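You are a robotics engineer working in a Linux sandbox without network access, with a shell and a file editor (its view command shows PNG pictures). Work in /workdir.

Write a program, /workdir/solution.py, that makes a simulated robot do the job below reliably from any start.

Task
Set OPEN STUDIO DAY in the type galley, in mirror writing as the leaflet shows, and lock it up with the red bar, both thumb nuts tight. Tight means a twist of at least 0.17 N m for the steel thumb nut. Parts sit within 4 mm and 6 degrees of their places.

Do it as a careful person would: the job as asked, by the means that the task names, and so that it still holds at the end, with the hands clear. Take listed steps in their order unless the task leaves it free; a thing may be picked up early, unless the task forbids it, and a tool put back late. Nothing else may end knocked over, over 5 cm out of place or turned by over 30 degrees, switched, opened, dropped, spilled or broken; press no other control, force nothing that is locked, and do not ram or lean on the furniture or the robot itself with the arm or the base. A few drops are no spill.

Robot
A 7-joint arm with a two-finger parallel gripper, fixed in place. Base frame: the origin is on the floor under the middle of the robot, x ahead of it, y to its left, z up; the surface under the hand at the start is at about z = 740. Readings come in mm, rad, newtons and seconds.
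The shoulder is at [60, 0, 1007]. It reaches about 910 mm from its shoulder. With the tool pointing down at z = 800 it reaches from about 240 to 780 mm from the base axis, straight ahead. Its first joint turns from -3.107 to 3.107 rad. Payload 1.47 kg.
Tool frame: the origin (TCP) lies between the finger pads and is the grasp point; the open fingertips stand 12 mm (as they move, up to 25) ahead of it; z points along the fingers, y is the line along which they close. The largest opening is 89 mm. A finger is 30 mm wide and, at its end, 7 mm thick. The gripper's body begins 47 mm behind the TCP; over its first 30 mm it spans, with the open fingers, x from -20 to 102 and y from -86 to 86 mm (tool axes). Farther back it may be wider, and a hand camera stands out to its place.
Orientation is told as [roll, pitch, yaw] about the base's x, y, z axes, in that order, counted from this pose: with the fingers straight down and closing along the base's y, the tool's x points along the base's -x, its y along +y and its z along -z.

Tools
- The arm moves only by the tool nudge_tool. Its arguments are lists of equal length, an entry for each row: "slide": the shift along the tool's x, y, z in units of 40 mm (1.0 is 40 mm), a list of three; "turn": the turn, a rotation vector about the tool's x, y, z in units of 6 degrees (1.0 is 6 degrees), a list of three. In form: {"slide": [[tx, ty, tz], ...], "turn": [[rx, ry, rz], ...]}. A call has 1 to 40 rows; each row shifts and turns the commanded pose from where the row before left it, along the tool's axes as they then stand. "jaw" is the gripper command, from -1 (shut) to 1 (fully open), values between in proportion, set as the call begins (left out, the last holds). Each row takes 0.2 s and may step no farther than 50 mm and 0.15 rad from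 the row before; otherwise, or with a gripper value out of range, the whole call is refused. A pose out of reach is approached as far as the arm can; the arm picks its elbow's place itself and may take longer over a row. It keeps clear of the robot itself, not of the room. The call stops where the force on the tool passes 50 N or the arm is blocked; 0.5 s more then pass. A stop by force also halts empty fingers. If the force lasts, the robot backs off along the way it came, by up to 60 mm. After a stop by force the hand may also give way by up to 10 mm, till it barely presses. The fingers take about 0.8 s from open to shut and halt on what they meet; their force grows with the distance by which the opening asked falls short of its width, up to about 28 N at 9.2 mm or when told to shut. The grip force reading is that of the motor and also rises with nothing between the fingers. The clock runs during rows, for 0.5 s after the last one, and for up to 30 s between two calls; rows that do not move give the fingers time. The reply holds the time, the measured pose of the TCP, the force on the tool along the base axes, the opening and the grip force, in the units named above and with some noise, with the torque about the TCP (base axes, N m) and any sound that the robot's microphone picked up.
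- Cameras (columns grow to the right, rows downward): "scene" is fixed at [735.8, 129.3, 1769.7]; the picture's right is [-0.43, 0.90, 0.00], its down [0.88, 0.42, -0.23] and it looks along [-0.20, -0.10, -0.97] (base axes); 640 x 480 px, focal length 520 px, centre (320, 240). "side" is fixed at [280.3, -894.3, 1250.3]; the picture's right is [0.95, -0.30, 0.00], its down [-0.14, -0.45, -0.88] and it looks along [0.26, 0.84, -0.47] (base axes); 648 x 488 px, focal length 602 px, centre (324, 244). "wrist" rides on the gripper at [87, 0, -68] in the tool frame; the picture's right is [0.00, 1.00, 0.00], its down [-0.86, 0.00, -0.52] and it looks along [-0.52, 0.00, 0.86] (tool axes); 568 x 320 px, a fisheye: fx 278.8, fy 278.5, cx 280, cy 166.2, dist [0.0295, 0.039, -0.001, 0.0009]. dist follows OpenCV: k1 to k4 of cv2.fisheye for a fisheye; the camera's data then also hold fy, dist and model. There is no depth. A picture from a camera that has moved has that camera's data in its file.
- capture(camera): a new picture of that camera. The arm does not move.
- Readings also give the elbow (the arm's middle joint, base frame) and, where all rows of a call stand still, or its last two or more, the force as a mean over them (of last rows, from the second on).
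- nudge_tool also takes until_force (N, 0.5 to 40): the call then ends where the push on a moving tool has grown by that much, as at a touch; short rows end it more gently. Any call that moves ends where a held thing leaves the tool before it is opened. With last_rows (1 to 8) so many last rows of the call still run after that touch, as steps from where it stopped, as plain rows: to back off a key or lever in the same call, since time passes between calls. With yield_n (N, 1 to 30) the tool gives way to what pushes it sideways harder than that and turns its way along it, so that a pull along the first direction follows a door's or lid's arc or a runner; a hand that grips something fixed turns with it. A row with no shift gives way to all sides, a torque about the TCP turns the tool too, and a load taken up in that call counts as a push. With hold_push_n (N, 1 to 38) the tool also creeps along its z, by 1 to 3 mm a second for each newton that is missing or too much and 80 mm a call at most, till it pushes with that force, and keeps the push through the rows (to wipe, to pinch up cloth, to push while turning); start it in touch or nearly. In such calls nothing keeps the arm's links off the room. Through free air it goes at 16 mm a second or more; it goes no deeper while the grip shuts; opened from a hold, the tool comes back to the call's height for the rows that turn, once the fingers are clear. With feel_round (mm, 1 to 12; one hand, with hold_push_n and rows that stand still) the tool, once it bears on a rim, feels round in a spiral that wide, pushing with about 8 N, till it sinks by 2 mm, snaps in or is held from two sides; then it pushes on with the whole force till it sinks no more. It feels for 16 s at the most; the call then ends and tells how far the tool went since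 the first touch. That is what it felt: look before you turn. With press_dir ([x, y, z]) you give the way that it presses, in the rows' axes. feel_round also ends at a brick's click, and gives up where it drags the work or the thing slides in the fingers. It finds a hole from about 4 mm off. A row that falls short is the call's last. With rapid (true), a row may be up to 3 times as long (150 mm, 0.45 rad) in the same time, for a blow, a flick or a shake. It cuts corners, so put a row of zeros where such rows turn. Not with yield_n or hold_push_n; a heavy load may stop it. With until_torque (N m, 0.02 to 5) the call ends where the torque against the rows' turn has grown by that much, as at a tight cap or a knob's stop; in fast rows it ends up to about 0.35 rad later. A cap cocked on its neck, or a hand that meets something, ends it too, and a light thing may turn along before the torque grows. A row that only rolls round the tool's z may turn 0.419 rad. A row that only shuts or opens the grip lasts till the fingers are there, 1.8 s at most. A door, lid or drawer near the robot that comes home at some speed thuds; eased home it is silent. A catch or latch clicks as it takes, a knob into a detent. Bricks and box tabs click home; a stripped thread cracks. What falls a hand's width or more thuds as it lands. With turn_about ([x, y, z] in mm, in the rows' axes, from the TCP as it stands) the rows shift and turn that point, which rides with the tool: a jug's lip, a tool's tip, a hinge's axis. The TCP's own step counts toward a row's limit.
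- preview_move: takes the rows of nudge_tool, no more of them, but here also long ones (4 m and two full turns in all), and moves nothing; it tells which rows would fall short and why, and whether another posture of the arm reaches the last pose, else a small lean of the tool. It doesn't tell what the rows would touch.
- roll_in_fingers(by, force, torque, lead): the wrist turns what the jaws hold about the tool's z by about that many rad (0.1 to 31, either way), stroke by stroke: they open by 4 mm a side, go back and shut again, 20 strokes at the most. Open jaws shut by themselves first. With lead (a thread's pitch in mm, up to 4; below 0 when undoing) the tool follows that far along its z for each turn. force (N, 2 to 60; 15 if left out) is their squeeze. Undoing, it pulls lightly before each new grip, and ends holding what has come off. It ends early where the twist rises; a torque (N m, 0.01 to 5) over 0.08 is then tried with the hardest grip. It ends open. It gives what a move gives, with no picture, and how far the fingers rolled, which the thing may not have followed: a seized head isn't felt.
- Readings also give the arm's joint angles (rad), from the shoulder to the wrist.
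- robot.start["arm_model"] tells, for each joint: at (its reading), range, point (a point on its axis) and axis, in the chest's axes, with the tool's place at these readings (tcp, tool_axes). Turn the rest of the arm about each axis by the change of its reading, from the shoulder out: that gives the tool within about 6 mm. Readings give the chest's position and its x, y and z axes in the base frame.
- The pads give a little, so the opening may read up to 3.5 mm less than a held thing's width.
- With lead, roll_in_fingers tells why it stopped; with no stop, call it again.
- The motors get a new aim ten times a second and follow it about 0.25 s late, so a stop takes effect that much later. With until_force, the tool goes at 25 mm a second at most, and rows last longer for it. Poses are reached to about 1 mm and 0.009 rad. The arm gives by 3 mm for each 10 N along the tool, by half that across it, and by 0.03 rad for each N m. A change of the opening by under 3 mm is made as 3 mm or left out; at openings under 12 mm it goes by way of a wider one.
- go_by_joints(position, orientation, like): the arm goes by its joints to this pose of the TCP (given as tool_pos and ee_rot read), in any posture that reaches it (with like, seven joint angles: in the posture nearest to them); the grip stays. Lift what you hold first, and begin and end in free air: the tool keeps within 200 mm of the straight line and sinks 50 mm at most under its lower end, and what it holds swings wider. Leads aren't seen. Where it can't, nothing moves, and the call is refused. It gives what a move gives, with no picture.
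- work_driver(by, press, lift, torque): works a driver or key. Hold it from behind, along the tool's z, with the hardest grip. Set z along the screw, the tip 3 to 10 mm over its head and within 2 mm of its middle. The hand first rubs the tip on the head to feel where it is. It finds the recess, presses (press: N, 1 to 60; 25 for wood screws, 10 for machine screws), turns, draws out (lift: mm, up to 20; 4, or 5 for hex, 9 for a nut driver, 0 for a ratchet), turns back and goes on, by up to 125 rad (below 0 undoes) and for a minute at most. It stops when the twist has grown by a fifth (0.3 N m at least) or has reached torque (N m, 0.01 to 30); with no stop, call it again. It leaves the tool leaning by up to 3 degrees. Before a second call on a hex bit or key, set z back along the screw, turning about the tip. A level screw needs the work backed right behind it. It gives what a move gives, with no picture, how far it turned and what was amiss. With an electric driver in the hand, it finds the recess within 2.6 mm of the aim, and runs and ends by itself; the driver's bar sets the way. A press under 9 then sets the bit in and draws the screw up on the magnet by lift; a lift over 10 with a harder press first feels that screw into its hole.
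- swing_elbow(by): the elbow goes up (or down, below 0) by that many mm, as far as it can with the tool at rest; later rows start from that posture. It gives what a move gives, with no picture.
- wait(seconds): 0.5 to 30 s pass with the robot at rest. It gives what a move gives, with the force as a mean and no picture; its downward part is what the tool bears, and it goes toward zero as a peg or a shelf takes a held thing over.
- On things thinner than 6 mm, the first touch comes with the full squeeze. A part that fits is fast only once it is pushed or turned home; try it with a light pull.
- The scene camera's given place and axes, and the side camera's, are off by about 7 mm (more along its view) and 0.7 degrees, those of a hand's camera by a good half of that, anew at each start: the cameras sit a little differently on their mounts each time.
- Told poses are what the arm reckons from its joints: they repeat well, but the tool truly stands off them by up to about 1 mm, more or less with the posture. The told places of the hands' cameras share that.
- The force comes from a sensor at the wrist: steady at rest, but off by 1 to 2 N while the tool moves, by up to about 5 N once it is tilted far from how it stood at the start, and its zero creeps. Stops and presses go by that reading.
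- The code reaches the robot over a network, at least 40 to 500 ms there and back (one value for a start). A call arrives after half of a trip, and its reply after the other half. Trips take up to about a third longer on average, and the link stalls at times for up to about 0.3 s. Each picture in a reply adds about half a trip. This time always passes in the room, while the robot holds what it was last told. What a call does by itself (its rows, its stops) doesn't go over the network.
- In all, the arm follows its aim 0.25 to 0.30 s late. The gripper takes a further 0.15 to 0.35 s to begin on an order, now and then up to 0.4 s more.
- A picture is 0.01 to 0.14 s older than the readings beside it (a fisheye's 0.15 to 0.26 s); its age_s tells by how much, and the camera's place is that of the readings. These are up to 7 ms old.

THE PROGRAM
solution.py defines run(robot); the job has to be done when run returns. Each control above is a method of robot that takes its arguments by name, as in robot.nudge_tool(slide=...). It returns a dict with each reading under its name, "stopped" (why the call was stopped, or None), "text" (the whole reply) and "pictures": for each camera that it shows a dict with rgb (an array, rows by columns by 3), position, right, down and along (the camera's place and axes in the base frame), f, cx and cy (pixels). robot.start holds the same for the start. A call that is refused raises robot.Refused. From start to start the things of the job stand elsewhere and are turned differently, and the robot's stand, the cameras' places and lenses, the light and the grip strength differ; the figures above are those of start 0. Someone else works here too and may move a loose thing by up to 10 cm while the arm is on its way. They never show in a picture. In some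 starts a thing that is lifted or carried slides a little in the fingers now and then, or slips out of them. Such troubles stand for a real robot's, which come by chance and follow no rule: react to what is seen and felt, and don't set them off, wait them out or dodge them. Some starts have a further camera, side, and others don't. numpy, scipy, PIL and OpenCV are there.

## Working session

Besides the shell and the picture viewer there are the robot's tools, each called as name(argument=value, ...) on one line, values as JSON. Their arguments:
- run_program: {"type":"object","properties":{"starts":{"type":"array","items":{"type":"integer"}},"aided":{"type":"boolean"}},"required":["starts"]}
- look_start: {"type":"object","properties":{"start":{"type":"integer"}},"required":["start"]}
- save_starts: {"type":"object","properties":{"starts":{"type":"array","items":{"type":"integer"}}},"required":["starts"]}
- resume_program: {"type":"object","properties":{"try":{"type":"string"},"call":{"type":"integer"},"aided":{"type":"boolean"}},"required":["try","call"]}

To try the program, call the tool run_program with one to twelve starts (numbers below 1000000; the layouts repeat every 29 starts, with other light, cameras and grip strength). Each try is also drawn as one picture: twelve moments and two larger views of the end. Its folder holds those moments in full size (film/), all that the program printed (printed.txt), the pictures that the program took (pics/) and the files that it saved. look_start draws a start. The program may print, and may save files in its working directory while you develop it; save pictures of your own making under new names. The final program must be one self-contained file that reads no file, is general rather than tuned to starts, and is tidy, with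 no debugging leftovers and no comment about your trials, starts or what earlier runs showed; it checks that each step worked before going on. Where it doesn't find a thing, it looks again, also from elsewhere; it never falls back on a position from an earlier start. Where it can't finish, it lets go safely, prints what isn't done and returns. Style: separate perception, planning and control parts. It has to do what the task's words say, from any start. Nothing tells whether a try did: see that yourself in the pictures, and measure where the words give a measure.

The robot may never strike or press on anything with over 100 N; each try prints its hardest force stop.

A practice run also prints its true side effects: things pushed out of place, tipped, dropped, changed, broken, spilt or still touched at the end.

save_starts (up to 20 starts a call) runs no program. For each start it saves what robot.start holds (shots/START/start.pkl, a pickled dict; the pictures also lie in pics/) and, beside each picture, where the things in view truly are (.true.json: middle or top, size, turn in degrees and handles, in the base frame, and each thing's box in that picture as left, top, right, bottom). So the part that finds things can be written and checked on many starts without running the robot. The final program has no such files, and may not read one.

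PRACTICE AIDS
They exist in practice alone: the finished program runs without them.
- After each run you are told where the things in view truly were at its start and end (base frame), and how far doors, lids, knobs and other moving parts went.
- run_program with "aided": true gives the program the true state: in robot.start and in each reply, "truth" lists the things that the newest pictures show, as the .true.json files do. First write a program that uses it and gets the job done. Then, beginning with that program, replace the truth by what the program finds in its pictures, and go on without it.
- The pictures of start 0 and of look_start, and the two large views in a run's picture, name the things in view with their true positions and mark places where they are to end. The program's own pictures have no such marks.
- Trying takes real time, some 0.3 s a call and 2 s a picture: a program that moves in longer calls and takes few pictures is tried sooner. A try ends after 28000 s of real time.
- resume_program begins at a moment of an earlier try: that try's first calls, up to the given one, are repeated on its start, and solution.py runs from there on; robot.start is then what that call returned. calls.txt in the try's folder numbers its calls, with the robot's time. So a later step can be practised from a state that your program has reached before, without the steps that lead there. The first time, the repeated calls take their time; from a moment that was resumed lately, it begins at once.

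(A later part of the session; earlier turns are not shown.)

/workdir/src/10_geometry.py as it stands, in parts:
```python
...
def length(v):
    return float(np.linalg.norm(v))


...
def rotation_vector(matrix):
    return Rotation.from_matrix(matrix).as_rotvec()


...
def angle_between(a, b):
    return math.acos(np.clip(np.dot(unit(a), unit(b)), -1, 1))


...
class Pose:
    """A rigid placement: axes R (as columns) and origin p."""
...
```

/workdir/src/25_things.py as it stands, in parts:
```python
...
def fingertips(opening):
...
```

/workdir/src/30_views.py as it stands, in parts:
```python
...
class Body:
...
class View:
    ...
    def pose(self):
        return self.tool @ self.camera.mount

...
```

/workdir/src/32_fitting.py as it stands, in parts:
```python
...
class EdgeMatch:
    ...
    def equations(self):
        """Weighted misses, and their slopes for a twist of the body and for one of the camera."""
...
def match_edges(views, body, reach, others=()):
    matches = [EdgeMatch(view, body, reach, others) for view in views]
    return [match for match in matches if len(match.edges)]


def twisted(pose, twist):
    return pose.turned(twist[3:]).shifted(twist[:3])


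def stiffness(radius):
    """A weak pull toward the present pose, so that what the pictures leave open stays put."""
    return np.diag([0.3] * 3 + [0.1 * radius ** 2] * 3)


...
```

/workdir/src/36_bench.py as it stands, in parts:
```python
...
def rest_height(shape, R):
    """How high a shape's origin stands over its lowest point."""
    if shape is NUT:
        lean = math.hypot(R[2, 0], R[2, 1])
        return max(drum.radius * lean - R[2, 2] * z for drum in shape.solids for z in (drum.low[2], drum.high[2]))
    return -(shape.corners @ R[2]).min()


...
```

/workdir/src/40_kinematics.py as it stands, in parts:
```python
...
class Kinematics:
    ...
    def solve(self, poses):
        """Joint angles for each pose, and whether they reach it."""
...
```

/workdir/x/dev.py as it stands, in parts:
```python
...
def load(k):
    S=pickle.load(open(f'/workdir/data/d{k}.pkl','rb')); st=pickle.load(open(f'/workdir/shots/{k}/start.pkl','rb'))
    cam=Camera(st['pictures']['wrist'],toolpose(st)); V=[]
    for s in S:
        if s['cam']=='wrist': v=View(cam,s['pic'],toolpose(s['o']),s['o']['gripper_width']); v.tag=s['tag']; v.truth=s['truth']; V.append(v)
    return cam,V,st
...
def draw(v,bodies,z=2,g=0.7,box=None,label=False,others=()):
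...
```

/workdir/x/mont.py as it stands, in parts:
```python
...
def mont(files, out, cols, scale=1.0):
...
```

```bash
cd /workdir && cat src/36_bench.py
```

```text
# =============================================================================
# Perception: the bench and what lies on it
# =============================================================================

# Parts that are told apart together: their shapes, and the size and clearness of their spots.
FAMILIES = [([BAR], 20, 0.12), ([NARROW_QUAD, WIDE_QUAD, REGLET], 9, 0.25), (LETTERS, 8, 0.2), ([NUT], 2, 0.15)]


def spins(count, span=math.tau, first=0.0):
    return np.array([rotation(Z * (first + span * i / count)) for i in range(count)])


@functools.cache
def lies(shape):
    """The ways that a part may lie, as rotations: flat, leaning on something, or toppled."""
    if shape is NUT:
        leaning = [spin @ rotation(X * lean) for lean in (0.4, 0.8, 1.2, 1.57, 1.9, 2.7) for spin in spins(16)]
        return np.array([np.eye(3), rotation(X * math.pi), *leaning])
    span = math.pi if shape.name in READS_BOTH_WAYS else math.tau
    turns = spins(round(span * max(4, shape.radius / 5)), span)
    if shape.radius > 60:
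        tilts = [rotation(Y * lean) @ rotation(X * roll) for lean in (-0.1, 0, 0.1) for roll in (-0.5, 0, 0.5, 1.57)]
    else:
        tilts = [np.eye(3), rotation(X * math.pi), *map(rotation, ring(6) * 0.42), *map(rotation, ring(4) * 1.57)]
    return np.array([turn @ tilt for turn in turns for tilt in tilts])


def rest_height(shape, R):
    """How high a shape's origin stands over its lowest point."""
    if shape is NUT:
        lean = math.hypot(R[2, 0], R[2, 1])
        return max(drum.radius * lean - R[2, 2] * z for drum in shape.solids for z in (drum.low[2], drum.high[2]))
    return -(shape.corners @ R[2]).min()


def upper_face(R):
    """The axis of a part, with its sign, that points most nearly up."""
    axis = np.argmax(np.abs(R[2]))
    return np.eye(3)[axis] * np.sign(R[2, axis])


@dataclass(eq=False)
class Reading:
    """One way to explain a spot in the pictures."""
    body: Body
    score: float
    sound: bool


@dataclass(eq=False)
class Part(Body):
    views: list
    readings: dict = field(default_factory=dict)
    flat: bool = False
    placed: bool = False


class Bench:
    """What is known of the table and the things on it."""

    def __init__(self):
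        self.table = NOMINAL_TABLE
        self.frame = self.galley = self.leaflet = None
        self.mats, self.parts = [], []

    @property
    def things(self):
        return [body for body in (*self.parts, self.galley, self.leaflet) if body]

    @property
    def missing(self):
        return collections.Counter(STOCK) - collections.Counter(part.name for part in self.parts)

    def ground(self, points):
        """The height of the table, a mat or the galley's bed under each point."""
        heights = np.full(np.shape(points)[:-1], self.table)
        for body, thickness in [*((mat, MAT_THICKNESS) for mat in self.mats), (self.galley, BED_THICKNESS)]:
            heights[np.all(np.abs(body.pose.local(points))[..., :2] < body.shape.high[:2], -1)] += thickness
        return heights

    # ---- the large things

    def _guess(self, shape, views, R, place, reach, cell, count=1):
        patch = Patch(views, unexplained_pixels(views, self.mats if shape is BOARD else []),
                      place + Z * shape.size[1] * R[0, 2, 1] / 3, reach + 1.5 * shape.radius, cell)
        return patch.search(shape, R, np.tile(place, (len(R), 1)), reach, 2, count)

    def find_mats(self, views, place, reach):
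        """Finds the two mats. They give the bench's frame: x away from the robot, y along the bench."""
        self.mats = []
        for _ in range(2):
            middle = np.r_[place[:2], self.table + MAT_THICKNESS / 2]
            score, mat = self._guess(BOARD, views, spins(18, math.pi), middle, reach, 8)[0]
            if score < 0.1 * BOARD.size[0] * BOARD.size[1]:
                return False
            self.mats.append(fit(mat, views, SLIDING, (16, 10, 6, 4, 3)))
        a, b = (mat.pose.p for mat in self.mats)
        middle, away = np.r_[(a + b)[:2] / 2, self.table], np.cross(a - b, Z)
        self.frame = Pose(rotation(Z * bearing(away * np.sign(away @ middle))), middle)
        return length(a - b) > 400

    def find_leaflet(self, views):
        facing = bearing(self.frame.R[:, 0]) - math.pi / 2
        R, place = spins(40, 1.0, facing - 0.5) @ rotation(X * LEAFLET_LEAN), self.frame([200, 0, 0])
        for reach in (170, 50, 18):
            self.leaflet = self._guess(LEAFLET, views, R, place, reach, 3 if reach < 100 else 4)[0][1]
            place = self.leaflet.pose.p

    def find_galley(self, views, place, reach):
        place = np.r_[place[:2], self.table + BED_THICKNESS]
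        views = best_views(views, place, 5, 100)
        guesses = [fit(body, views, SLIDING, (10, 6, 4, 3), self.parts)
                   for _, body in self._guess(GALLEY, views, spins(72), place, reach, 3, 8)]
        best = max(guesses, key=lambda body: edge_support(body, views, self.parts)[0])
        if edge_support(best, views, self.parts)[0] < 0.35:
            return False
        self._move_galley(best.pose)
        return True

    def _move_galley(self, pose):
        for part in self.parts:
            if part.placed:
                part.pose = pose @ self.galley.pose.inverse() @ part.pose
        self.galley = Body(GALLEY, pose)

    def track_galley(self, views, held=()):
        """Follows small shifts of the galley. False if it is not where it was."""
        others = [*self.parts, *held]
        galley = fit(Body(GALLEY, self.galley.pose), views, SLIDING, (6, 3, 2, 1.5), others)
        support, count = edge_support(galley, views, others)
        if support > 0.35 and count > 25:
            self._move_galley(galley.pose)
        return support > 0.35 and count > 25

    def calibrate(self, camera, views, reaches):
        """Brings the camera's mount, the table's height and all poses into agreement."""
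        bodies = [self.galley, *self.parts]
        calibrate(camera, bodies, views, reaches)
        lows = [body.pose.p[2] - rest_height(body.shape, body.pose.R) for body in self.parts if body.flat]
        rises = [low - self.ground(body.pose.p) for low, body in zip(lows, filter(lambda b: b.flat, self.parts))]
        rise = np.median([self.galley.pose.p[2] - BED_THICKNESS - self.table, *rises])
        self.table += rise
        self.frame = self.frame.shifted(Z * rise)
        level = Pose(rotation(Z * bearing(self.galley.pose.R[:, 0])), np.r_[self.galley.pose.p[:2], self.table + BED_THICKNESS])
        self.galley = fit(Body(GALLEY, level), views, SLIDING, (2, 1.5), self.parts)
        for mat in self.mats:
            mat.pose = mat.pose.shifted(Z * rise)
            fit(mat, views, SLIDING, (6, 3, 2), self.parts)
        for part in self.parts:
            self._settle(part)

    # ---- the parts

    def find_parts(self, views, place, half):
        """Searches the square round a place for the parts that are missing."""
        for shapes, size, least in FAMILIES:
            tried = []
            while any(shape.name in self.missing for shape in shapes):
                unexplained = unexplained_pixels(views, self.things)
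                patch = Patch(views, unexplained, np.r_[place[:2], self.table + 17], half, 2.5)
                spots = [spot for spot in patch.spots(shapes[0].material, size, least)
                         if self._on_bench(spot) and all(length(spot - old) > 8 for old in tried)]
                if not spots or len(tried) > 40:
                    break
                for spot in spots[:16]:
                    if any(np.all(np.abs(part.pose.local(spot)) < part.shape.high + 3) for part in self.parts):
                        tried.append(spot)
                        continue
                    part = self._read(shapes, spot, views, unexplained)
                    if part is None or length(part.pose.p - spot) < part.shape.radius:
                        tried.append(spot)
                    if part:
                        self.parts.append(part)
                        unexplained = unexplained_pixels(views, self.things)
                self._share_names(shapes)

    def _on_bench(self, spot):
        near = min(self.frame.local(mat.corners)[:, 0].min() for mat in self.mats)
        away, along, _ = self.frame.local(spot)
        return near - 70 < away < near + 560 and abs(along) < 640

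    def _read(self, shapes, place, views, unexplained, reach=None):
        """The part that best explains a spot, with how well each of the shapes would."""
        radius = max(shape.radius for shape in shapes)
        views = best_views(views, place, 4, min(radius, 30))
        if not views:
            return None
        patch = Patch(views, unexplained, place, 2.7 * radius + 15, 1.0 if radius < 25 else 1.5)
        levels, guesses, runners_up = np.unique(self.ground(place + ring(8) * 20)), [], []
        for shape in shapes:
            R = np.repeat(lies(shape), len(levels), 0)
            p = np.array([[*place[:2], level + rest_height(shape, axes)] for axes, level in zip(R, itertools.cycle(levels))])
            best, *rest = patch.search(shape, R, p, reach or max(12, shape.radius ** 2 / 100), 2 + (shape.radius > 60), 8)
            guesses.append(best)
            runners_up += rest
        readings = {}
        for _, body in guesses + sorted(runners_up, key=lambda guess: -guess[0])[:7]:
            reading = self._judge(fit(body, views, FREE, (4, 3, 2, 2), self.parts), views, unexplained)
            if reading.score > readings.get(body.name, Reading(body, -math.inf, False)).score:
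                readings[body.name] = reading
        best = max(readings.values(), key=lambda reading: reading.score)
        return Part(best.body.shape, best.body.pose, views, readings) if best.sound else None

    def _judge(self, body, views, unexplained):
        colour, area = colour_support(body, views, unexplained)
        edges, count = edge_support(body, views, self.parts)
        lift = body.pose.p[2] - rest_height(body.shape, body.pose.R) - self.table
        sound = count > 25 and -4 < lift < 32 and (edges > 0.5 if body.shape is NUT else edges > 0.35 and colour > 0.2 * area)
        reading = Reading(body, (colour + edges * area) / len(views), sound)
        reading.stats = edges, colour / area
        return reading

    def _share_names(self, shapes):
        """Gives each loose part of a family the name that suits it, no name more often than it is in stock."""
        names = collections.Counter(name for name in STOCK if SHAPES[name] in shapes)
        names = list((names - collections.Counter(part.name for part in self.parts if part.placed)).elements())
        loose = [part for part in self.parts if part.shape in shapes and not part.placed]
        scores = np.array([[part.readings[name].score for name in names] for part in loose]).reshape(len(loose), len(names))
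        named = dict(zip(*linear_sum_assignment(-scores)))
        for index, part in enumerate(loose):
            if index not in named:
                self.parts.remove(part)
                continue
            body = part.readings[names[named[index]]].body
            if body.shape is not part.shape:
                part.shape, part.pose = body.shape, body.pose
            self._settle(part)

    def _settle(self, part):
        """If a part all but lies flat on the ground under it, fits it as doing so."""
        shape, pose = part.shape, part.pose
        tilt = rotation_between(pose.R @ upper_face(pose.R), Z)
        level = Pose(tilt @ pose.R, np.r_[pose.p[:2], self.ground(pose.p) + rest_height(shape, tilt @ pose.R)])
        part.flat = np.abs(level(shape.corners) - part.corners)[:, 2].max() < 3.0
        if part.flat:
            part.pose = level
            fit(part, part.views, SLIDING, (3, 2), self.things)
```

```bash
cd /workdir && cat src/40_kinematics.py src/50_arm.py; cat x/dev.py x/ed.py x/t4.py x/all.sh x/arm1.py; ls x data runs
```

```text
# =============================================================================
# Planning: the arm and the hand
# =============================================================================


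class Kinematics:
    """Joint angles for tool poses, with the elbow held at its highest."""

    ELBOW_SWING = 2

    def __init__(self, start):
        model = start["arm_model"]
        chest = Pose(np.array(start["chest axes"]).T, start["chest position"])
        self.rest = np.array(model["at"])
        self.limits = np.array(model["range"])
        self.points = chest(model["point"])
        self.axes = unit(np.array(model["axis"]) @ chest.R.T)
        self.tool = chest @ Pose(np.array(model["tool_axes"]).T, model["tcp"])
        self.shoulder = self.points[0]

    def forward(self, q):
        """Tool axes and places, and the joints' axes and places, for rows of joint angles."""
        R, p = np.tile(np.eye(3), (len(q), 1, 1)), np.zeros((len(q), 3))
        axes, points = [], []
        for axis, point, angle in zip(self.axes, self.points, (q - self.rest).T):
            axes.append(R @ axis)
            points.append(R @ point + p)
            R = R @ Rotation.from_rotvec(np.outer(angle, axis)).as_matrix()
            p = points[-1] - R @ point
        return R @ self.tool.R, R @ self.tool.p + p, np.stack(axes, 1), np.stack(points, 1)

    def solve(self, poses):
        """Joint angles for each pose, and whether they reach it."""
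        goal_R = np.array([pose.R for pose in poses])
        goal_p = np.array([pose.p for pose in poses])
        q = np.tile([0.0, 0.3, 0.0, 1.8, 0.0, 1.0, 0.0], (len(poses), 1))
        q[:, 0] = [bearing(pose.p - 200 * pose.R[:, 2] - self.shoulder) for pose in poses]
        q[:, 6] = [wrap(base + math.pi - yaw_and_lean(R)[0]) for base, R in zip(q[:, 0], goal_R)]
        for _ in range(25):
            R, p, axes, points = self.forward(q)
            turn = Rotation.from_matrix(goal_R @ R.transpose(0, 2, 1)).as_rotvec()
            error = np.hstack([(goal_p - p) / 300, turn])
            if np.abs(error).max() < 1e-3:
                break
            J = np.concatenate([np.cross(axes, p[:, None] - points) / 300, axes], 2)
            J[:, self.ELBOW_SWING] = 0
            gain = np.linalg.solve(J.transpose(0, 2, 1) @ J + 1e-4 * np.eye(6), error[..., None])
            step = (J @ gain)[..., 0]
            q += step / np.maximum(1, np.abs(step).max(1, keepdims=True) / 0.4)
        q[:, 6] = wrap(q[:, 6])
        return q, np.abs(error).max(1) < 3e-3

    def strain(self, poses):
        """How awkward each pose is for the arm: 0 is easy, infinite is out of the question."""
        q, reached = self.solve(poses)
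        elbow, forearm, wrist, roll = q[:, 3], np.abs(q[:, 4]), q[:, 5], np.abs(q[:, 6])
        possible = (reached & (elbow > 0.62) & (elbow < 3.0) & (forearm < 2.2) & (wrist < 2.8)
                    & (wrist > 0.1 + 0.2 * np.minimum(forearm, 1.0)) & (np.abs(q[:, 1]) < 1.7))
        cost = (2.0 * np.maximum(0, 1.0 - elbow) + 3.0 * np.maximum(0, 0.5 - wrist)
                + 2.5 * np.maximum(0, roll - 2.6) + 0.5 * np.maximum(0, forearm - 1.0))
        return np.where(possible, cost, np.inf)


# =============================================================================
# Control: the arm
# =============================================================================


class Setback(Exception):
    """A step did not go as meant; the caller looks again and may retry."""


class Arm:
    """Moves the tool to poses in the base frame and keeps track of the commanded pose."""

    ROW_SHIFT, ROW_TURN, MAX_ROWS = 40.0, math.radians(6), 40
    FELL_SHORT = "out of reach, approached as far as the arm can"

    def __init__(self, robot):
        self.robot = robot
        self.kinematics = Kinematics(robot.start)
        self.reply = robot.start
        self.aim = self.pose

    @property
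    def pose(self):
        turn = Rotation.from_euler("xyz", self.reply["ee_rot"]).as_matrix()
        return Pose(turn @ POINTING_DOWN, self.reply["tool_pos"])

    @property
    def joints(self):
        return np.array(self.reply["joint angles"])

    @property
    def opening(self):
        return self.reply["gripper_width"]

    @property
    def force(self):
        return np.array(self.reply.get("mean force", self.reply["force"]))

    def follow(self, poses, **options):
        """Runs through the poses, a row each. True if they all ran without a stop."""
        for first in range(0, len(poses), self.MAX_ROWS):
            chain = [self.aim] + poses[first:first + self.MAX_ROWS]
            steps = [a.inverse() @ b for a, b in itertools.pairwise(chain)]
            self.reply = self.robot.nudge_tool(
                slide=[(step.p / self.ROW_SHIFT).tolist() for step in steps],
                turn=[(rotation_vector(step.R) / self.ROW_TURN).tolist() for step in steps],
                **options)
            off, turned = self.pose.distance(chain[-1])
            if self.reply["stopped"] or self.FELL_SHORT in self.reply or off > 8 or turned > 0.08:
                self.aim = self._aim_after_stop(chain)
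                return False
            self.aim = chain[-1]
        return True

    def _aim_after_stop(self, chain):
        pose, first, last = self.pose, chain[0], chain[-1]
        if first.distance(last)[1] > 1e-6 or pose.distance(last)[1] > 0.05:
            return pose
        way = unit(last.p - first.p)
        on_line = first.p + way * np.dot(pose.p - first.p, way)
        return Pose(last.R, on_line if length(on_line - pose.p) < 2.5 else pose.p)

    def path(self, goal, step, turn_step=0.14):
        """Poses along the straight way to the goal, turning the way the last joint allows."""
        start = self.aim
        (yaw, lean), (goal_yaw, goal_lean) = yaw_and_lean(start.R), yaw_and_lean(goal.R)
        turn = wrap(goal_yaw - yaw)
        swing = wrap(bearing(goal.p - self.kinematics.shoulder)
                     - bearing(start.p - self.kinematics.shoulder))
        if abs(turn - swing) > 0.05:
            rolls = self.kinematics.solve([start, goal])[0][:, 6]
            roll = self.joints[6] + wrap(rolls[0] - self.joints[6])
            if abs(roll + wrap(rolls[1] - roll)) > math.pi + 0.25:
                turn += math.tau * round((roll - rolls[1] + swing - turn) / math.tau)
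        count = math.ceil(max(length(goal.p - start.p) / step,
                              (abs(turn) + length(goal_lean - lean)) / turn_step, 1))
        return [Pose(tool_axes(yaw + turn * t, lean + (goal_lean - lean) * t),
                     start.p + (goal.p - start.p) * t) for t in np.arange(1, count + 1) / count]

    def move(self, goal, step=40.0, rest=0):
        """A straight move through free air; rest adds rows for the arm to come to a stand."""
        for _ in range(3):
            if self.follow(self.path(goal, step) + [goal] * rest):
                return
            if self.reply["stopped"]:
                break
            self.raise_elbow()
        raise Setback(f"the arm stopped short: {self.reply['stopped'] or 'out of reach'}")

    def raise_elbow(self):
        try:
            self.reply = self.robot.swing_elbow(by=150)
        except self.robot.Refused:
            return
        if self.pose.distance(self.aim)[0] > 2:
            self.aim = self.pose

    def tidy_posture(self):
        if abs(self.joints[Kinematics.ELBOW_SWING]) > 0.6 and abs(self.joints[6]) < 2.4:
            self.raise_elbow()

    def go_by_joints(self, goal):
        """Goes to the goal in the plain elbow-up posture."""
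        angles = Rotation.from_matrix(goal.R @ POINTING_DOWN).as_euler("xyz")
        self.reply = self.robot.go_by_joints(
            position=goal.p.tolist(), orientation=angles.tolist(),
            like=self.kinematics.solve([goal])[0][0].tolist())
        off, turned = self.pose.distance(goal)
        self.aim = goal if off < 3 and turned < 0.03 else self.pose

    def set_opening(self, width, rows=1):
        self.follow([self.aim] * rows, jaw=float(np.clip(2 * width / FULL_OPENING - 1, -1, 1)))


import sys,pickle,time,glob,os
for f in sorted(glob.glob('/workdir/src/*.py')): exec(compile(open(f).read(),f,'exec'))
from mont import mont
np.set_printoptions(precision=2,suppress=True,linewidth=200)
def toolpose(o): return Pose(Rotation.from_euler('xyz',o['ee_rot']).as_matrix()@POINTING_DOWN,o['tool_pos'])
def load(k):
    S=pickle.load(open(f'/workdir/data/d{k}.pkl','rb')); st=pickle.load(open(f'/workdir/shots/{k}/start.pkl','rb'))
    cam=Camera(st['pictures']['wrist'],toolpose(st)); V=[]
    for s in S:
        if s['cam']=='wrist': v=View(cam,s['pic'],toolpose(s['o']),s['o']['gripper_width']); v.tag=s['tag']; v.truth=s['truth']; V.append(v)
    return cam,V,st
def bgr(v,g=0.7): return (255*(np.clip(v.colour[:,:,::-1],0,255)/255.)**g).astype('uint8')
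def draw(v,bodies,z=2,g=0.7,box=None,label=False,others=()):
    im=cv2.resize(bgr(v,g),None,fx=z,fy=z,interpolation=cv2.INTER_CUBIC)
    for b in bodies:
        for u in v.project(b.pose(visible_edges(v,b,others)['point'])): cv2.circle(im,tuple(np.int32((u+.5)*z*8-4)),5,(255,0,255),-1,cv2.LINE_AA,3)
        if label: cv2.putText(im,b.name[:2],tuple(np.int32(np.clip(v.project(b.pose.p+20*Z)*z,-99,9999))),0,0.5,(0,255,255),1)
    if box is not None:
        u=np.int32(v.project(np.array(box[0],float))*z); h=int(box[1]*z)
        im=cv2.getRectSubPix(im,(2*h,2*h),(float(u[0]),float(u[1])))
    return im
def sub(f,a,b,cnt=1):
    f=f if '/' in f else '/workdir/src/'+f
    s=open(f).read(); assert a in s,(f,a); open(f,'w').write(s.replace(a,b) if cnt==0 else s.replace(a,b,cnt))
def between(f,a,b,new):
    f=f if '/' in f else '/workdir/src/'+f
    s=open(f).read(); i=s.index(a); j=s.index(b,i) if b else len(s); open(f,'w').write(s[:i]+new+s[j:])
from dev import *
def build(k,verbose=True):
    t=time.time(); cam,V,st=load(k); sv=View(Camera(st['pictures']['scene'],Pose()),st['pictures']['scene'])
    top=[v for v in V if v.tag=='top']; sur=top+[v for v in V if v.tag=='survey']; B=Bench()
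    ok=B.find_mats([sv],[450,0],620); f0=B.frame.p; ok2=B.find_mats(top,B.frame.p,400)
    B.find_leaflet([sv]); B.find_galley(sur,B.frame.p,170); B.calibrate(cam,sur,(6,4,3,2)); t1=time.time()-t
    B.find_parts(sur,B.frame.p,620); B.calibrate(cam,sur,(3,2,2,1.5))
    T=sur[-1].truth; g=T[0]
    print(k,ok,ok2,(f0-B.frame.p)[:2],'table',round(B.table,2),'mount',cam.mount.p,'galley',B.galley.pose.p[:2]-g['centre'][:2],round(math.degrees(wrap(bearing(B.galley.pose.R[:,0])-math.radians(g['yaw']))),1),'missing',dict(B.missing),'t',round(t1),round(time.time()-t))
    out=[]
    for b in B.parts:
        tr=[t_ for t_ in T if length(np.array(t_['centre'][:2])-b.pose.p[:2])<12]; r=b.readings[b.name]; sec=max([x.score for n,x in b.readings.items() if n!=b.name],default=0)
        tilt=math.degrees(angle_between(b.pose.R[:,2],Z)); msg=''
        if b.shape not in LETTERS and tilt>90 and b.shape is not NUT: tilt=180-tilt
        if tr:
            t_=tr[0]; e=math.degrees(bearing(b.pose.R[:,0]))-t_['yaw']; m=180 if b.name in READS_BOTH_WAYS else 360; e=(e+m/2)%m-m/2
            if (len(b.name)==1 and t_['name'][-6].upper()!=b.name) or abs(tilt-t_['tilt'])>4 or (abs(e)>3 and tilt<45) or length(np.array(t_['centre'])-b.pose.p)>3: msg=f"!!{t_['name'][-6:]} e{e:.0f} tt{t_['tilt']} d{np.array(t_['centre'])-b.pose.p}"
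        out.append(f"{b.name[:3]}:{r.stats[0]:.2f}/{r.stats[1]:.2f}/{(r.score-sec)/r.score:.2f}/n{len(b.views)}"+('' if b.flat and tilt<5 else f'/t{tilt:.0f}')+msg)
    if verbose: print('   ',' '.join(out))
    return cam,V,B,sur,sv
if __name__=='__main__':
    for k in map(int,sys.argv[1:]):
        cam,V,B,sur,sv=build(k); pickle.dump(([(b.name,b.pose.R,b.pose.p) for b in B.parts+[B.galley]+B.mats+[B.leaflet]],cam.mount.R,cam.mount.p),open(f'c{k}.pkl','wb'))
        cv2.imwrite(f'../v/b{k}.png',draw(sur[0],B.things+B.mats,z=2.5,label=True))
export OMP_NUM_THREADS=1 OPENBLAS_NUM_THREADS=1
python $1 0 1 2 4 19 > o1.txt 2>&1 & python $1 20 21 24 26 28 > o2.txt 2>&1; wait; cat o1.txt o2.txt
import pickle, time
np.set_printoptions(precision=2,suppress=True,linewidth=200)
FULL_OPENING=89.
CAM=Pose(np.array([[0,1,0],[-0.8562,0,-0.5168],[-0.5168,0,0.8562]]).T,[87,0,-68])
class Arm1(Arm):
    shots=[]
    def show(s,tag=''):
        o=s.reply; print(tag,o['clock'],o['tool_pos'],o['ee_rot'],'F',s.force,'T',o['wrist_torque'],'w',o['gripper_width'],o['grip_force'],(o['stopped'] or '')[:50])
    def cap(s,tag='',c='wrist'):
        o=s.robot.capture(camera=c); pic=o['pictures'][c]
        s.shots.append(dict(pic=pic,tag=tag,cam=c,truth=o.get('truth'),o={k:v for k,v in s.reply.items() if k not in('pictures','truth')})); return o
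    def save(s,f): pickle.dump(s.shots,open(f,'wb'))
    def view(s,target,dist,yaw,tilt,off=0.0):
        R=tool_axes(yaw); R=R@rotation(Y*tilt)
        ray=R@CAM.R@np.array([0,-math.sin(off),math.cos(off)])
        return Pose(R,np.array(target)-ray*dist-R@CAM.p)
    def look(s,tag,target,dist,yaw,tilt,off):
        c=[];cost=[]
        for dy in (0,.2,-.2,.4,-.4,.7,-.7):
            for dt in (0,-.15,.15,-.3,.3,.45):
                c.append(s.view(target,dist,yaw+dy,tilt+dt,float(np.clip(off-dt,-0.05,0.35)))); cost.append(abs(dy)+1.5*abs(dt))
        k=s.kinematics.strain(c)+cost
        if not np.isfinite(k.min()): print('no view',tag); return
        g=c[np.argmin(k)]
        if g.p[2]<815: g=g.shifted(Z*(815-g.p[2]))
        s.move(g,rest=1); s.cap(tag); s.tidy_posture()
def green_frame(pic):
    rgb=cv2.GaussianBlur(pic['rgb'],(0,0),1.5).astype(float)+5
    m=((np.log(rgb[...,1]/rgb[...,0])>0.13)&(np.log(rgb[...,1]/rgb[...,2])>0.0)).astype('uint8')
    m=cv2.morphologyEx(m,cv2.MORPH_OPEN,np.ones((7,7),'uint8'))
    n,lab,st,_=cv2.connectedComponentsWithStats(m); out=[]
    for k in np.argsort(-st[1:,4])[:2]+1:
        v,u=np.nonzero(lab==k)
        d=np.outer((u-pic['cx'])/pic['f'],pic['right'])+np.outer((v-pic['cy'])/pic['f'],pic['down'])+pic['along']
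        P=pic['position']+d*((749-pic['position'][2])/d[:,2])[:,None]
        out.append(np.array(cv2.minAreaRect(P[:,:2].astype('float32'))[0]))
    c=np.r_[(out[0]+out[1])/2,740]; v=unit(np.r_[out[0]-out[1],0]); u=np.cross(v,Z)
    if u@c<0:u=-u
    return Pose(rotation(Z*bearing(u)),c)
def survey(a,robot,B):
    az=bearing(B.R[:,0]); print('bench',B.p,az)
    top=a.view(B([0,0,0]),480,az+math.pi,0.45)
    a.move(a.aim.shifted(Z*max(0,1060-a.aim.p[2])))
    a.go_by_joints(top); a.follow([a.aim]); a.cap('top89'); a.set_opening(0); a.cap('top'); a.cap('scene','scene')
    for u,vs,tilt,off in((-90,(-400,-200,0,200,400),0.2,0.2),(110,(400,200,0,-200,-400),0.35,0.15)):
        for v in vs:
            a.look('survey',B([u,v,0]),255,az+math.pi+v/1000*0.8,tilt,off)
def truth_frame(T):
    g=[t for t in T if 'galley' in t['name']][0]; a=bearing(g['centre']); a=math.pi/4 if a>0.35 else 0
    return Pose(rotation(Z*a),g['centre'][:2]+[740])
data:
d0.pkl
d1.pkl
d19.pkl
d2.pkl
d20.pkl
d21.pkl
d24.pkl
d26.pkl
d28.pkl
d4.pkl

runs:
002_start1
004_start0
005_start0
006_start0
007_start0
008_start0
009_start1
009_start19
009_start2
009_start20
009_start21
009_start24
009_start26
009_start28
009_start4
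010_start0
011_start0

x:
all.sh
arm0.py
arm1.py
base.py
c0.pkl
c1.pkl
c19.pkl
c2.pkl
c20.pkl
c21.pkl
c24.pkl
c26.pkl
c28.pkl
c4.pkl
core0.py
cv.py
dev.py
e1.py
e2.py
e3.py
e4.py
ed.py
lay.py
m0.pkl
m1.py
m2.py
m3.pkl
m3.py
m3b.pkl
m3b.py
m4.pkl
m4.py
m5.py
mont.py
o1.txt
o2.txt
q.py
t1.py
t2.py
t3.py
t4.py
```

View /workdir/start0/pics/000_scene.png

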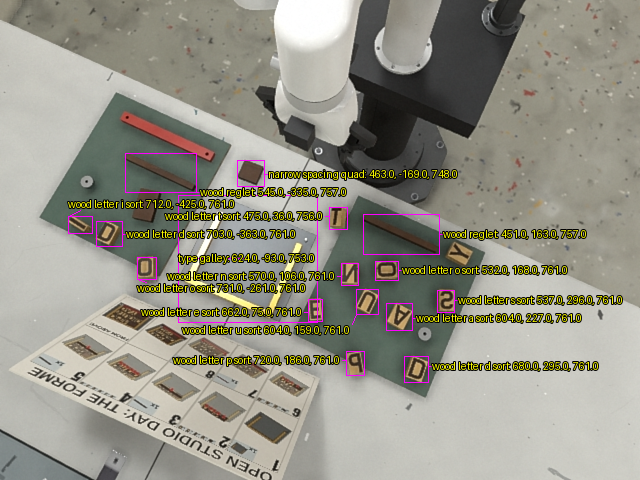

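```bash
cd /workdir && cat x/e4.py; cat x/m3b.py; cat x/mont.py; ls v | head -50; python - <<'E'
import pickle
S=pickle.load(open('data/d0.pkl','rb'))
print([(s['tag'],round(s['o']['gripper_width'])) for s in S])
S=pickle.load(open('runs/011_start0/e4.pkl','rb'))
print([(s['tag'],round(s['o']['gripper_width'])) for s in S])
E
```

```text
def tip(w): return 25.3-55+math.sqrt(55**2-(w/2-8.5)**2)
def servo(a,goal,n=3):
    a.move(goal,rest=1)
    for _ in range(n):
        p=a.pose; e=goal.p-p.p; r=rotation_vector(goal.R@p.R.T)
        print('   servo',e,r*1000)
        if length(e)<0.25 and length(r)<0.003: break
        a.follow([a.aim.shifted(e).turned(r)]*2)
def pick(a,xy,ztip,yaw,w):
    R=tool_axes(yaw); g=Pose(R,[xy[0],xy[1],ztip+tip(w)])
    a.move(Pose(a.aim.R,[a.aim.p[0],a.aim.p[1],max(a.aim.p[2],860)])); a.move(Pose(R,[xy[0],xy[1],860])); a.tidy_posture(); a.set_opening(w+14); servo(a,g.shifted(Z*30)); a.cap('pre'); 
    a.move(a.aim.shifted(-Z*30),step=15,rest=1); a.show('down'); a.set_opening(0); a.show('shut'); a.cap('grip'); a.move(a.aim.shifted(Z*45),step=15,rest=2); a.show('up'); a.cap('held')
def run(robot):
    a=Arm1(robot)
    G=Pose(rotation(Z*math.radians(-87.19)),[622.42,-93.33,745]); gy=math.radians(-87.19)
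    a.go_by_joints(Pose(tool_axes(math.pi/2+math.pi),[470,-300,950])); a.show('go')
    pick(a,(468.5,-360.04),749+5,math.radians(-89.98),20)
    g=Pose(tool_axes(gy),G([0,-74.67,5+tip(20)]))
    a.move(Pose(g.R,g.p+Z*50)); servo(a,g.shifted(Z*25)); a.cap('over')
    a.follow(a.path(a.aim.shifted(-Z*28),4),until_force=5); a.show('bar down'); print(G.local(a.pose.p)-[0,0,5+tip(20)]); a.cap('bardown')
    a.set_opening(26); a.move(a.aim.shifted(Z*60))
    for xy,sx in (((612.2,282.46),-94.9),):
        pick(a,xy,749+19.3-7,math.pi,25)
        g=Pose(tool_axes(math.pi),G([sx,-74.67,21+19.3-7+tip(25)]))
        a.move(Pose(g.R,g.p+Z*40)); servo(a,g.shifted(Z*6)); a.cap('over')
        a.follow(a.path(a.aim.shifted(-Z*14),2),until_force=3); a.show('nut down'); print(G.local(a.pose.p)-g.p*0-[0,0,19.3-7+tip(25)]); a.cap('nutdown')
        for k in range(4):
            a.reply=robot.roll_in_fingers(by=20,force=15,torque=0.3,lead=1.0); a.aim=a.pose; print(a.reply['text']); print({k:v for k,v in a.reply.items() if k not in('text','truth','pictures')}.keys()); print(G.local(a.pose.p)-[0,0,19.3-7+tip(25)]); a.cap('rolled')
            if 'twist' in a.reply['text'].lower(): break
        a.move(a.aim.shifted(Z*60))
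    a.set_opening(0)
    # push the head wall
    g=Pose(tool_axes(gy),G([0,60,4+tip(0)])); a.move(g.shifted(Z*60)); a.move(g,rest=2); a.show('in')
    for f in (4,8,15):
        a.follow(a.path(Pose(g.R,G([0,84,4+tip(0)])),2),until_force=f); a.show('push'); print(G.local(a.pose.p)); print(a.cap('push').get('truth',[None])[0])
    a.move(g); a.move(g.shifted(Z*100)); a.save('e4.pkl')
from m2 import *
items+= [['Y',pz(438,283,749,176),'y'],['wide',pz(618,-323,749,14),'wide'],['nut',pz(628,-457,749,0),'nutR'],['nut',pz(613.5,281,749,0),'nutL'],['bar',pz(468.4,-359.4,749,-90),'bar']]
P['bl']=106;P['bx']=94
# keep sample counts fixed while parameters change
_sp=spaced; CNT=[];mode=['rec',0]
import core0
def spaced2(low,high,spacing):
    if mode[0]=='rec': CNT.append(max(2,round((high-low)/spacing))); c=CNT[-1]
    else: c=CNT[mode[1]]; mode[1]+=1
    return low+(high-low)*(np.arange(c)+1)/(c+1)
core0.spaced=spaced2
_ring=core0.ring
core0.ring=lambda n:_ring(n if n in(40,14) else 20)
[s.edges for s in build(P).values()]; mode[0]='play'
def B(P):
    mode[1]=0; o=build(P); [s.edges for s in o.values()]; return o
keys=[k for k in P if k!='mat']
CAM=Pose(Rotation.from_matrix(np.array([Y,[-0.8562,0,-0.5168],[-0.5168,0,0.8562]]).T).as_matrix(),[87,0,-68])
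for v in V: v.told=Pose(Rotation.from_euler('xyz',v.o['ee_rot']).as_matrix()@POINTING_DOWN,v.o['tool_pos'])@CAM
for it_ in items: it_[1]=it_[1].shifted([1,.4,0])
use=[v for v in V if v.tag not in('top','top89','jaw')]
def handmask(v,uv): return ~((abs(uv[:,0]-281)<62)&(uv[:,1]>192))&~((abs(uv[:,0]-281)<110)&(uv[:,1]>262))
for v in use: v.dx=np.zeros(6)
K=len(keys);NI=len(items)
for it,reach in enumerate((7,6,5,4,3,3,2,2,2,1.5,1.5,1.5)):
    sh=B(P); D={}
    for k in keys:
        Q=dict(P);Q[k]+=0.1; s2=B(Q); D[k]={n:(s2[n].edges['point']-sh[n].edges['point'])/0.1 for n in sh}
    n=K+6+6*NI+6*len(use)+4; H=np.zeros((n,n)); g=np.zeros(n); allr=[]
    for vi,v in enumerate(use):
        v.mount=twist(x); v.fix=twist(v.dx)
        for ii,(nm,ps,tag) in enumerate(items):
            if length(ps.p-v.pose.p)>300: continue
            idx=visible(v,sh[nm],ps,[(sh[a],b) for a,b,_ in items if b is not ps and length(b.p-ps.p)<130])
            if len(nm)==1: idx=idx[(sh[nm].edges['margin'][idx]==0)]
            idx=idx[handmask(v,v.project(ps(sh[nm].edges['point'][idx])))]
            if len(idx)<4: continue
            i,nn,uv,w=match(v,sh[nm],ps,reach,idx=idx)
            W=ps(sh[nm].edges['point'][i]); q=v.pose.local(W); u0=v.lens(q)
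            r=((u0-uv)*nn).sum(1); Jq=np.stack([((v.lens(q+e*.01)-u0)*nn).sum(1)/.01 for e in np.eye(3)],1)
            Jw=Jq@v.pose.R.T; J=np.zeros((len(i),n))
            for ki,k in enumerate(keys): J[:,ki]=((D[k][nm][i]@ps.R.T)*Jw).sum(1)
            Jc=np.c_[-Jq,np.cross(Jq,q)]; J[:,K:K+6]=Jc; o=K+6+6*NI+6*vi; J[:,o:o+6]=Jc
            o=K+6+6*ii; J[:,o:o+6]=np.c_[Jw,np.cross(W-ps.p,Jw)]
            J[:,-4]=((u0-v.c)*nn).sum(1)
            w=w/(1+(r/(reach/4))**2)/0.4**2/4
            H+=J.T@(J*w[:,None]); g+=J.T@(w*r); allr+=list(r[w>0.3])
    def prior(i,val,s): H[i,i]+=1/s**2; g[i]+=val/s**2
    for ki in range(K): prior(ki,0,3)
    for ii,(nm,ps,tag) in enumerate(items):
        o=K+6+6*ii; prior(o+3,0,1e-5);prior(o+4,0,1e-5);prior(o+5,0,.1); prior(o,0,5);prior(o+1,0,5); prior(o+2,ps.p[2]-(740 if ps.p[2]<745 else 749),0.3)
    for vi,v in enumerate(use):
        o=K+6+6*NI+6*vi
        for j in range(6): prior(o+j,v.dx[j],0.4 if j<3 else 0.001)
    for j in range(4): prior(n-1-j,0,1e-6)
    d=-np.linalg.solve(H,g)
    for ki,k in enumerate(keys): P[k]+=d[ki]
    x=x+d[K:K+6]
    for ii,itm in enumerate(items): o=K+6+6*ii; itm[1]=itm[1].turned(d[o+3:o+6]).shifted(d[o:o+3])
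    for vi,v in enumerate(use): o=K+6+6*NI+6*vi; v.dx+=d[o:o+6]
    print(it,x[:3],np.degrees(x[3:]),np.median(np.abs(allr)),len(allr))
sd=np.sqrt(np.diag(np.linalg.inv(H)))
print({k:(round(P[k],2),round(sd[i],2)) for i,k in enumerate(keys)}.__repr__().replace('np.float64',''))
for nm,ps,tag in items: print(nm,ps.p,round(math.degrees(bearing(ps.R[:,0])),2))
dx=np.array([v.dx for v in use]); print(dx[:,:3].std(0),np.degrees(dx[:,3:].std(0)))
pickle.dump((P,[(a,b.R,b.p,c) for a,b,c in items],x,[getattr(v,'dx',np.zeros(6)) for v in V]),open('m3b.pkl','wb'))
sh=B(P)
G=[v for v in V if v.tag=='galley']
mont([draw(v,[(sh[a],b) for a,b,_ in items if length(b.p-v.pose.p)<400],z=2) for v in (G[1],G[8])],'../v/a.png',1,1)
import sys, cv2, numpy as np
def mont(files, out, cols, scale=1.0):
    ims=[cv2.imread(f) if isinstance(f,str) else f for f in files]
    ims=[cv2.resize(i,None,fx=scale,fy=scale,interpolation=cv2.INTER_CUBIC) for i in ims]
    h=max(i.shape[0] for i in ims); w=max(i.shape[1] for i in ims)
    rows=(len(ims)+cols-1)//cols
    M=np.zeros((rows*h,cols*w,3),np.uint8)
    for k,i in enumerate(ims):
        r,c=divmod(k,cols); M[r*h:r*h+i.shape[0],c*w:c*w+i.shape[1]]=i
    cv2.imwrite(out,M)
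if __name__=='__main__':
    mont(sys.argv[4:],sys.argv[1],int(sys.argv[2]),float(sys.argv[3]))
a.png
b.png
b0.png
b1.png
b19.png
b2.png
b20.png
b21.png
b24.png
b26.png
b28.png
b4.png
c.png
[('top89', 89), ('top', 0), ('scene', 0), ('survey', 0), ('survey', 0), ('survey', 0), ('survey', 0), ('survey', 0), ('survey', 0), ('survey', 0), ('survey', 0), ('survey', 0), ('survey', 0), ('wood letter s sort', 0), ('wood letter s sort', 0), ('wood letter s sort', 0), ('wood letter d sort', 0), ('wood letter d sort', 0), ('wood letter d sort', 0), ('nutL', 0), ('nutL', 0), ('nutL', 0), ('y', 0), ('y', 0), ('y', 0), ('wood letter a sort', 0), ('wood letter a sort', 0), ('wood letter a sort', 0), ('wood letter p sort', 0), ('wood letter p sort', 0), ('wood letter p sort', 0), ('wood letter o sort', 0), ('wood letter o sort', 0), ('wood letter o sort', 0), ('wood reglet', 0), ('wood reglet', 0), ('wood reglet', 0), ('wood letter u sort', 0), ('wood letter u sort', 0), ('wood letter u sort', 0), ('wood letter n sort', 0), ('wood letter n sort', 0), ('wood letter n sort', 0), ('wood letter e sort', 0), ('wood letter e sort', 0), ('wood letter e sort', 0), ('wood letter t sort', 0), ('wood letter t sort', 0), ('wood letter t sort', 0), ('narrow spacing quad', 0), ('narrow spacing quad', 0), ('narrow spacing quad', 0), ('bar1', 0), ('bar1', 0), ('bar1', 0), ('wood letter o sort', 0), ('wood letter o sort', 0), ('wood letter o sort', 0), ('wide', 0), ('wide', 0), ('wide', 0), ('wood reglet', 0), ('wood reglet', 0), ('wood reglet', 0), ('wood letter d sort', 0), ('wood letter d sort', 0), ('wood letter d sort', 0), ('wood letter i sort', 0), ('wood letter i sort', 0), ('wood letter i sort', 0), ('bar2', 0), ('bar2', 0), ('bar2', 0), ('nutR', 0), ('nutR', 0), ('nutR', 0), ('galley', 0), ('galley',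 0), ('galley', 0), ('galley', 0), ('galley', 0), ('galley', 0), ('galley', 0), ('galley', 0), ('galley', 0), ('galley', 0), ('galley', 0), ('galley', 0), ('galley', 0), ('galley', 0), ('galley', 0), ('jaw', 89), ('jaw', 60), ('jaw', 40), ('jaw', 20)]
[('pre', 34), ('grip', 0), ('held', 0), ('over', 0), ('bardown', 0), ('pre', 39), ('grip', 25), ('held', 25), ('over', 25), ('nutdown', 25), ('rolled', 38), ('rolled', 38), ('rolled', 37), ('push', 0), ('push', 0), ('push', 0)]
```

```bash
cd /workdir/x && cat > f1.py <<'E'
from dev import *
cam,V,st=load(0)
L,R_,p_=pickle.load(open('c0.pkl','rb'))
cam.mount=Pose(R_,p_)
J=[v for v in V if v.tag=='jaw']+[V[5]]
ims=[]
for v in J:
    b=Body(fingertips(v.opening),v.tool)
    im=draw(v,[b],z=3,g=0.5)
    ims.append(im[150*3:320*3,140*3:420*3])
mont(ims[1:],'../v/a.png',2,0.8)
print([v.opening for v in J])
E
python f1.py
```

```text
[88.7, 59.6, 39.6, 19.6, 0.0]
```

View /workdir/v/a.png

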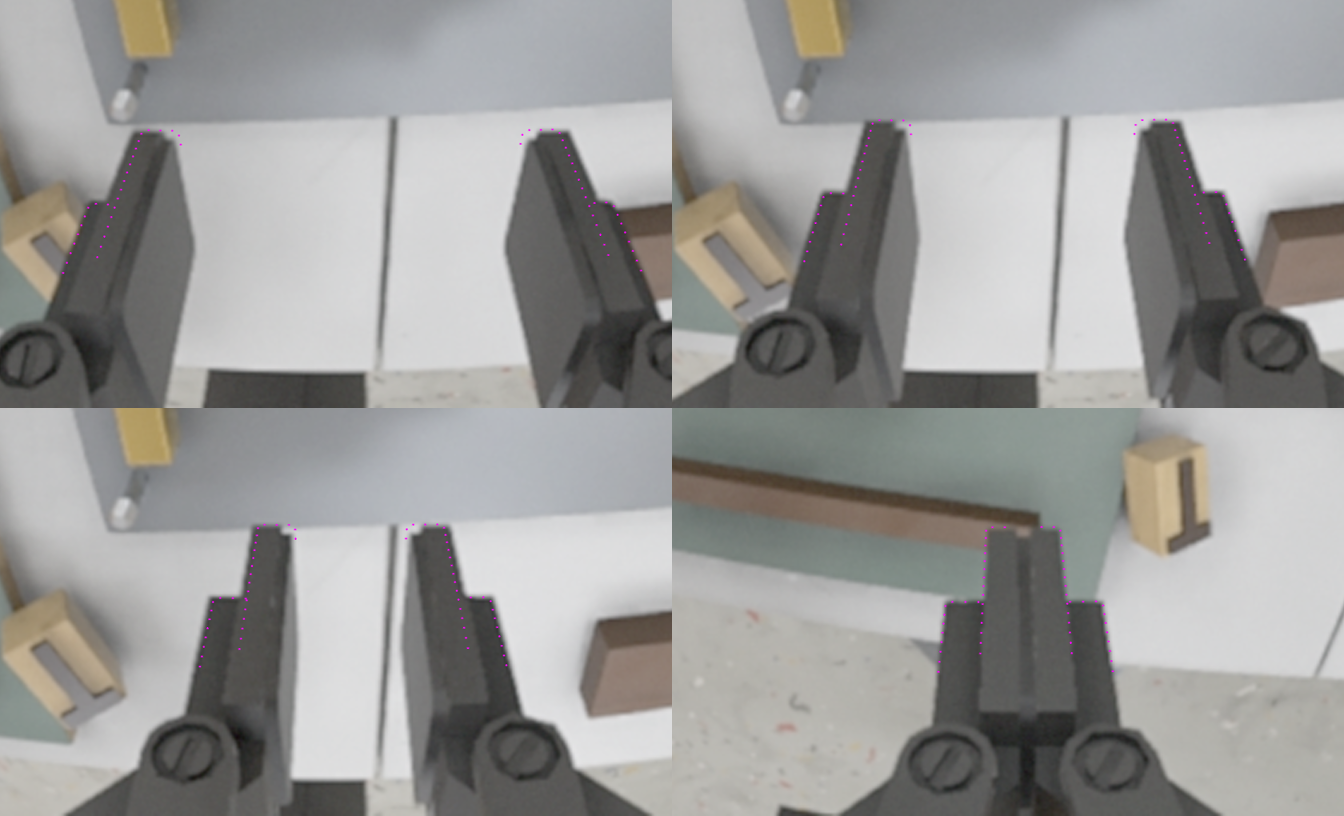

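```bash
cd /workdir/x && cat > f2.py <<'E'
from dev import *
import dev
from scipy.optimize import least_squares
cam,V,st=load(0)
L,R_,p_=pickle.load(open('c0.pkl','rb'))
cam.mount=Pose(R_,p_)
bodies=[Body(SHAPES.get(n,GALLEY),Pose(R,p)) for n,R,p in L if n in SHAPES or n=='galley']
for b in bodies: print(b.name,b.pose.p,round(math.degrees(angle_between(b.pose.R[:,2],Z))))
use=[v for v in V if v.tag not in('top89','jaw','top')]
good=[b for b in bodies if b.name not in('nut','T','narrow quad')]
def calib(camera,bodies,views,reaches):
    for reach in reaches:
        groups=[match_edges([v for v in views if length(v.pose.p-b.pose.p)<330],b,reach,bodies) for b in bodies]
        for _ in range(2):
            normal,pull,steps=stiffness(150),np.zeros(6),[]
            for body,matches in zip(bodies,groups):
                if matches:
                    miss,own,slope=map(np.concatenate,zip(*(m.equations() for m in matches)))
                    step=np.linalg.solve(own.T@own+stiffness(body.shape.radius),own.T@np.c_[miss,slope])
                    normal,pull=normal+slope.T@(slope-own@step[:,1:]),pull+slope.T@(miss-own@step[:,0]); steps.append((body,step))
            twist=-np.linalg.solve(normal,pull); camera.mount=camera.mount@twisted(Pose(),twist)
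            for body,step in steps: body.pose=twisted(body.pose,-step@np.r_[1,twist])
        print(reach,camera.mount.p,np.degrees(rotation_vector(R_.T@camera.mount.R)))
calib(cam,good,use,(4,3,2,2,1.5,1.5,1.5))
for b in good: print(b.name,b.pose.p,round(b.pose.p[2]-rest_height(b.shape,b.pose.R),2),round(math.degrees(angle_between(b.pose.R[:,2],Z)),1))
pickle.dump(([(b.name,b.pose.R,b.pose.p) for b in bodies],cam.mount.R,cam.mount.p),open('f2.pkl','wb'))
E
python f2.py
```

```text
red bar [ 471.17 -359.54  756.88] 0
wide quad [ 620.08 -324.88  757.78] 0
narrow quad [ 461.34 -169.06  748.78] 180
reglet [452.07 163.86 757.78] 0
reglet [ 546.35 -334.58  757.78] 0
Y [441.71 284.63 761.53] 0
T [475.7   37.52 754.12] 153
U [604.91 159.15 761.53] 0
S [537.29 296.08 761.53] 0
A [604.84 227.27 761.53] 0
D [ 703.96 -362.74  761.53] 0
E [662.78  75.26 761.53] 0
P [720.88 186.52 761.53] 0
O [533.06 167.99 761.53] 0
O [ 731.96 -260.81  761.53] 0
D [680.35 295.71 761.53] 0
N [570.42 106.18 761.53] 0
I [ 712.92 -424.72  761.53] 0
nut [614.49 283.44 759.88] 0
nut [ 982.52 -612.08  753.48] 56
galley [623.99 -93.03 746.03] 0
4 [ 85.03  -1.98 -66.93] [ 0.01 -0.02 -0.01]
3 [ 84.93  -1.97 -66.84] [ 0.01 -0.02 -0.01]
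2 [ 84.93  -1.97 -66.82] [ 0.01 -0.02 -0.01]
2 [ 84.93  -1.97 -66.81] [ 0.01 -0.02 -0.01]
1.5 [ 84.93  -1.97 -66.81] [ 0.   -0.02 -0.01]
1.5 [ 84.93  -1.97 -66.81] [ 0.   -0.02 -0.01]
1.5 [ 84.93  -1.97 -66.81] [ 0.   -0.02 -0.01]
red bar [ 469.87 -359.74  756.27] 749.35 0.2
wide quad [ 618.96 -324.81  757.12] 749.2 0.3
reglet [451.01 163.13 757.13] 749.26 0.8
reglet [ 544.97 -334.78  757.2 ] 749.37 0.1
Y [440.58 284.08 761.1 ] 749.48 0.3
U [604.17 158.88 761.29] 749.62 0.4
S [536.49 295.55 761.13] 749.58 0.1
A [603.8  226.86 761.17] 749.6 0.2
D [ 702.97 -362.76  761.32] 749.68 0.3
E [661.53  75.13 761.37] 749.78 0.2
P [719.92 186.34 761.02] 749.32 0.5
O [532.12 167.49 761.23] 749.72 0.0
O [ 730.94 -260.77  761.16] 749.54 0.3
D [679.58 295.28 761.1 ] 749.48 0.3
N [569.4  105.71 761.35] 749.69 0.5
I [ 711.94 -424.67  761.09] 749.49 0.5
galley [623.22 -92.99 746.01] 740.87 0.1
```

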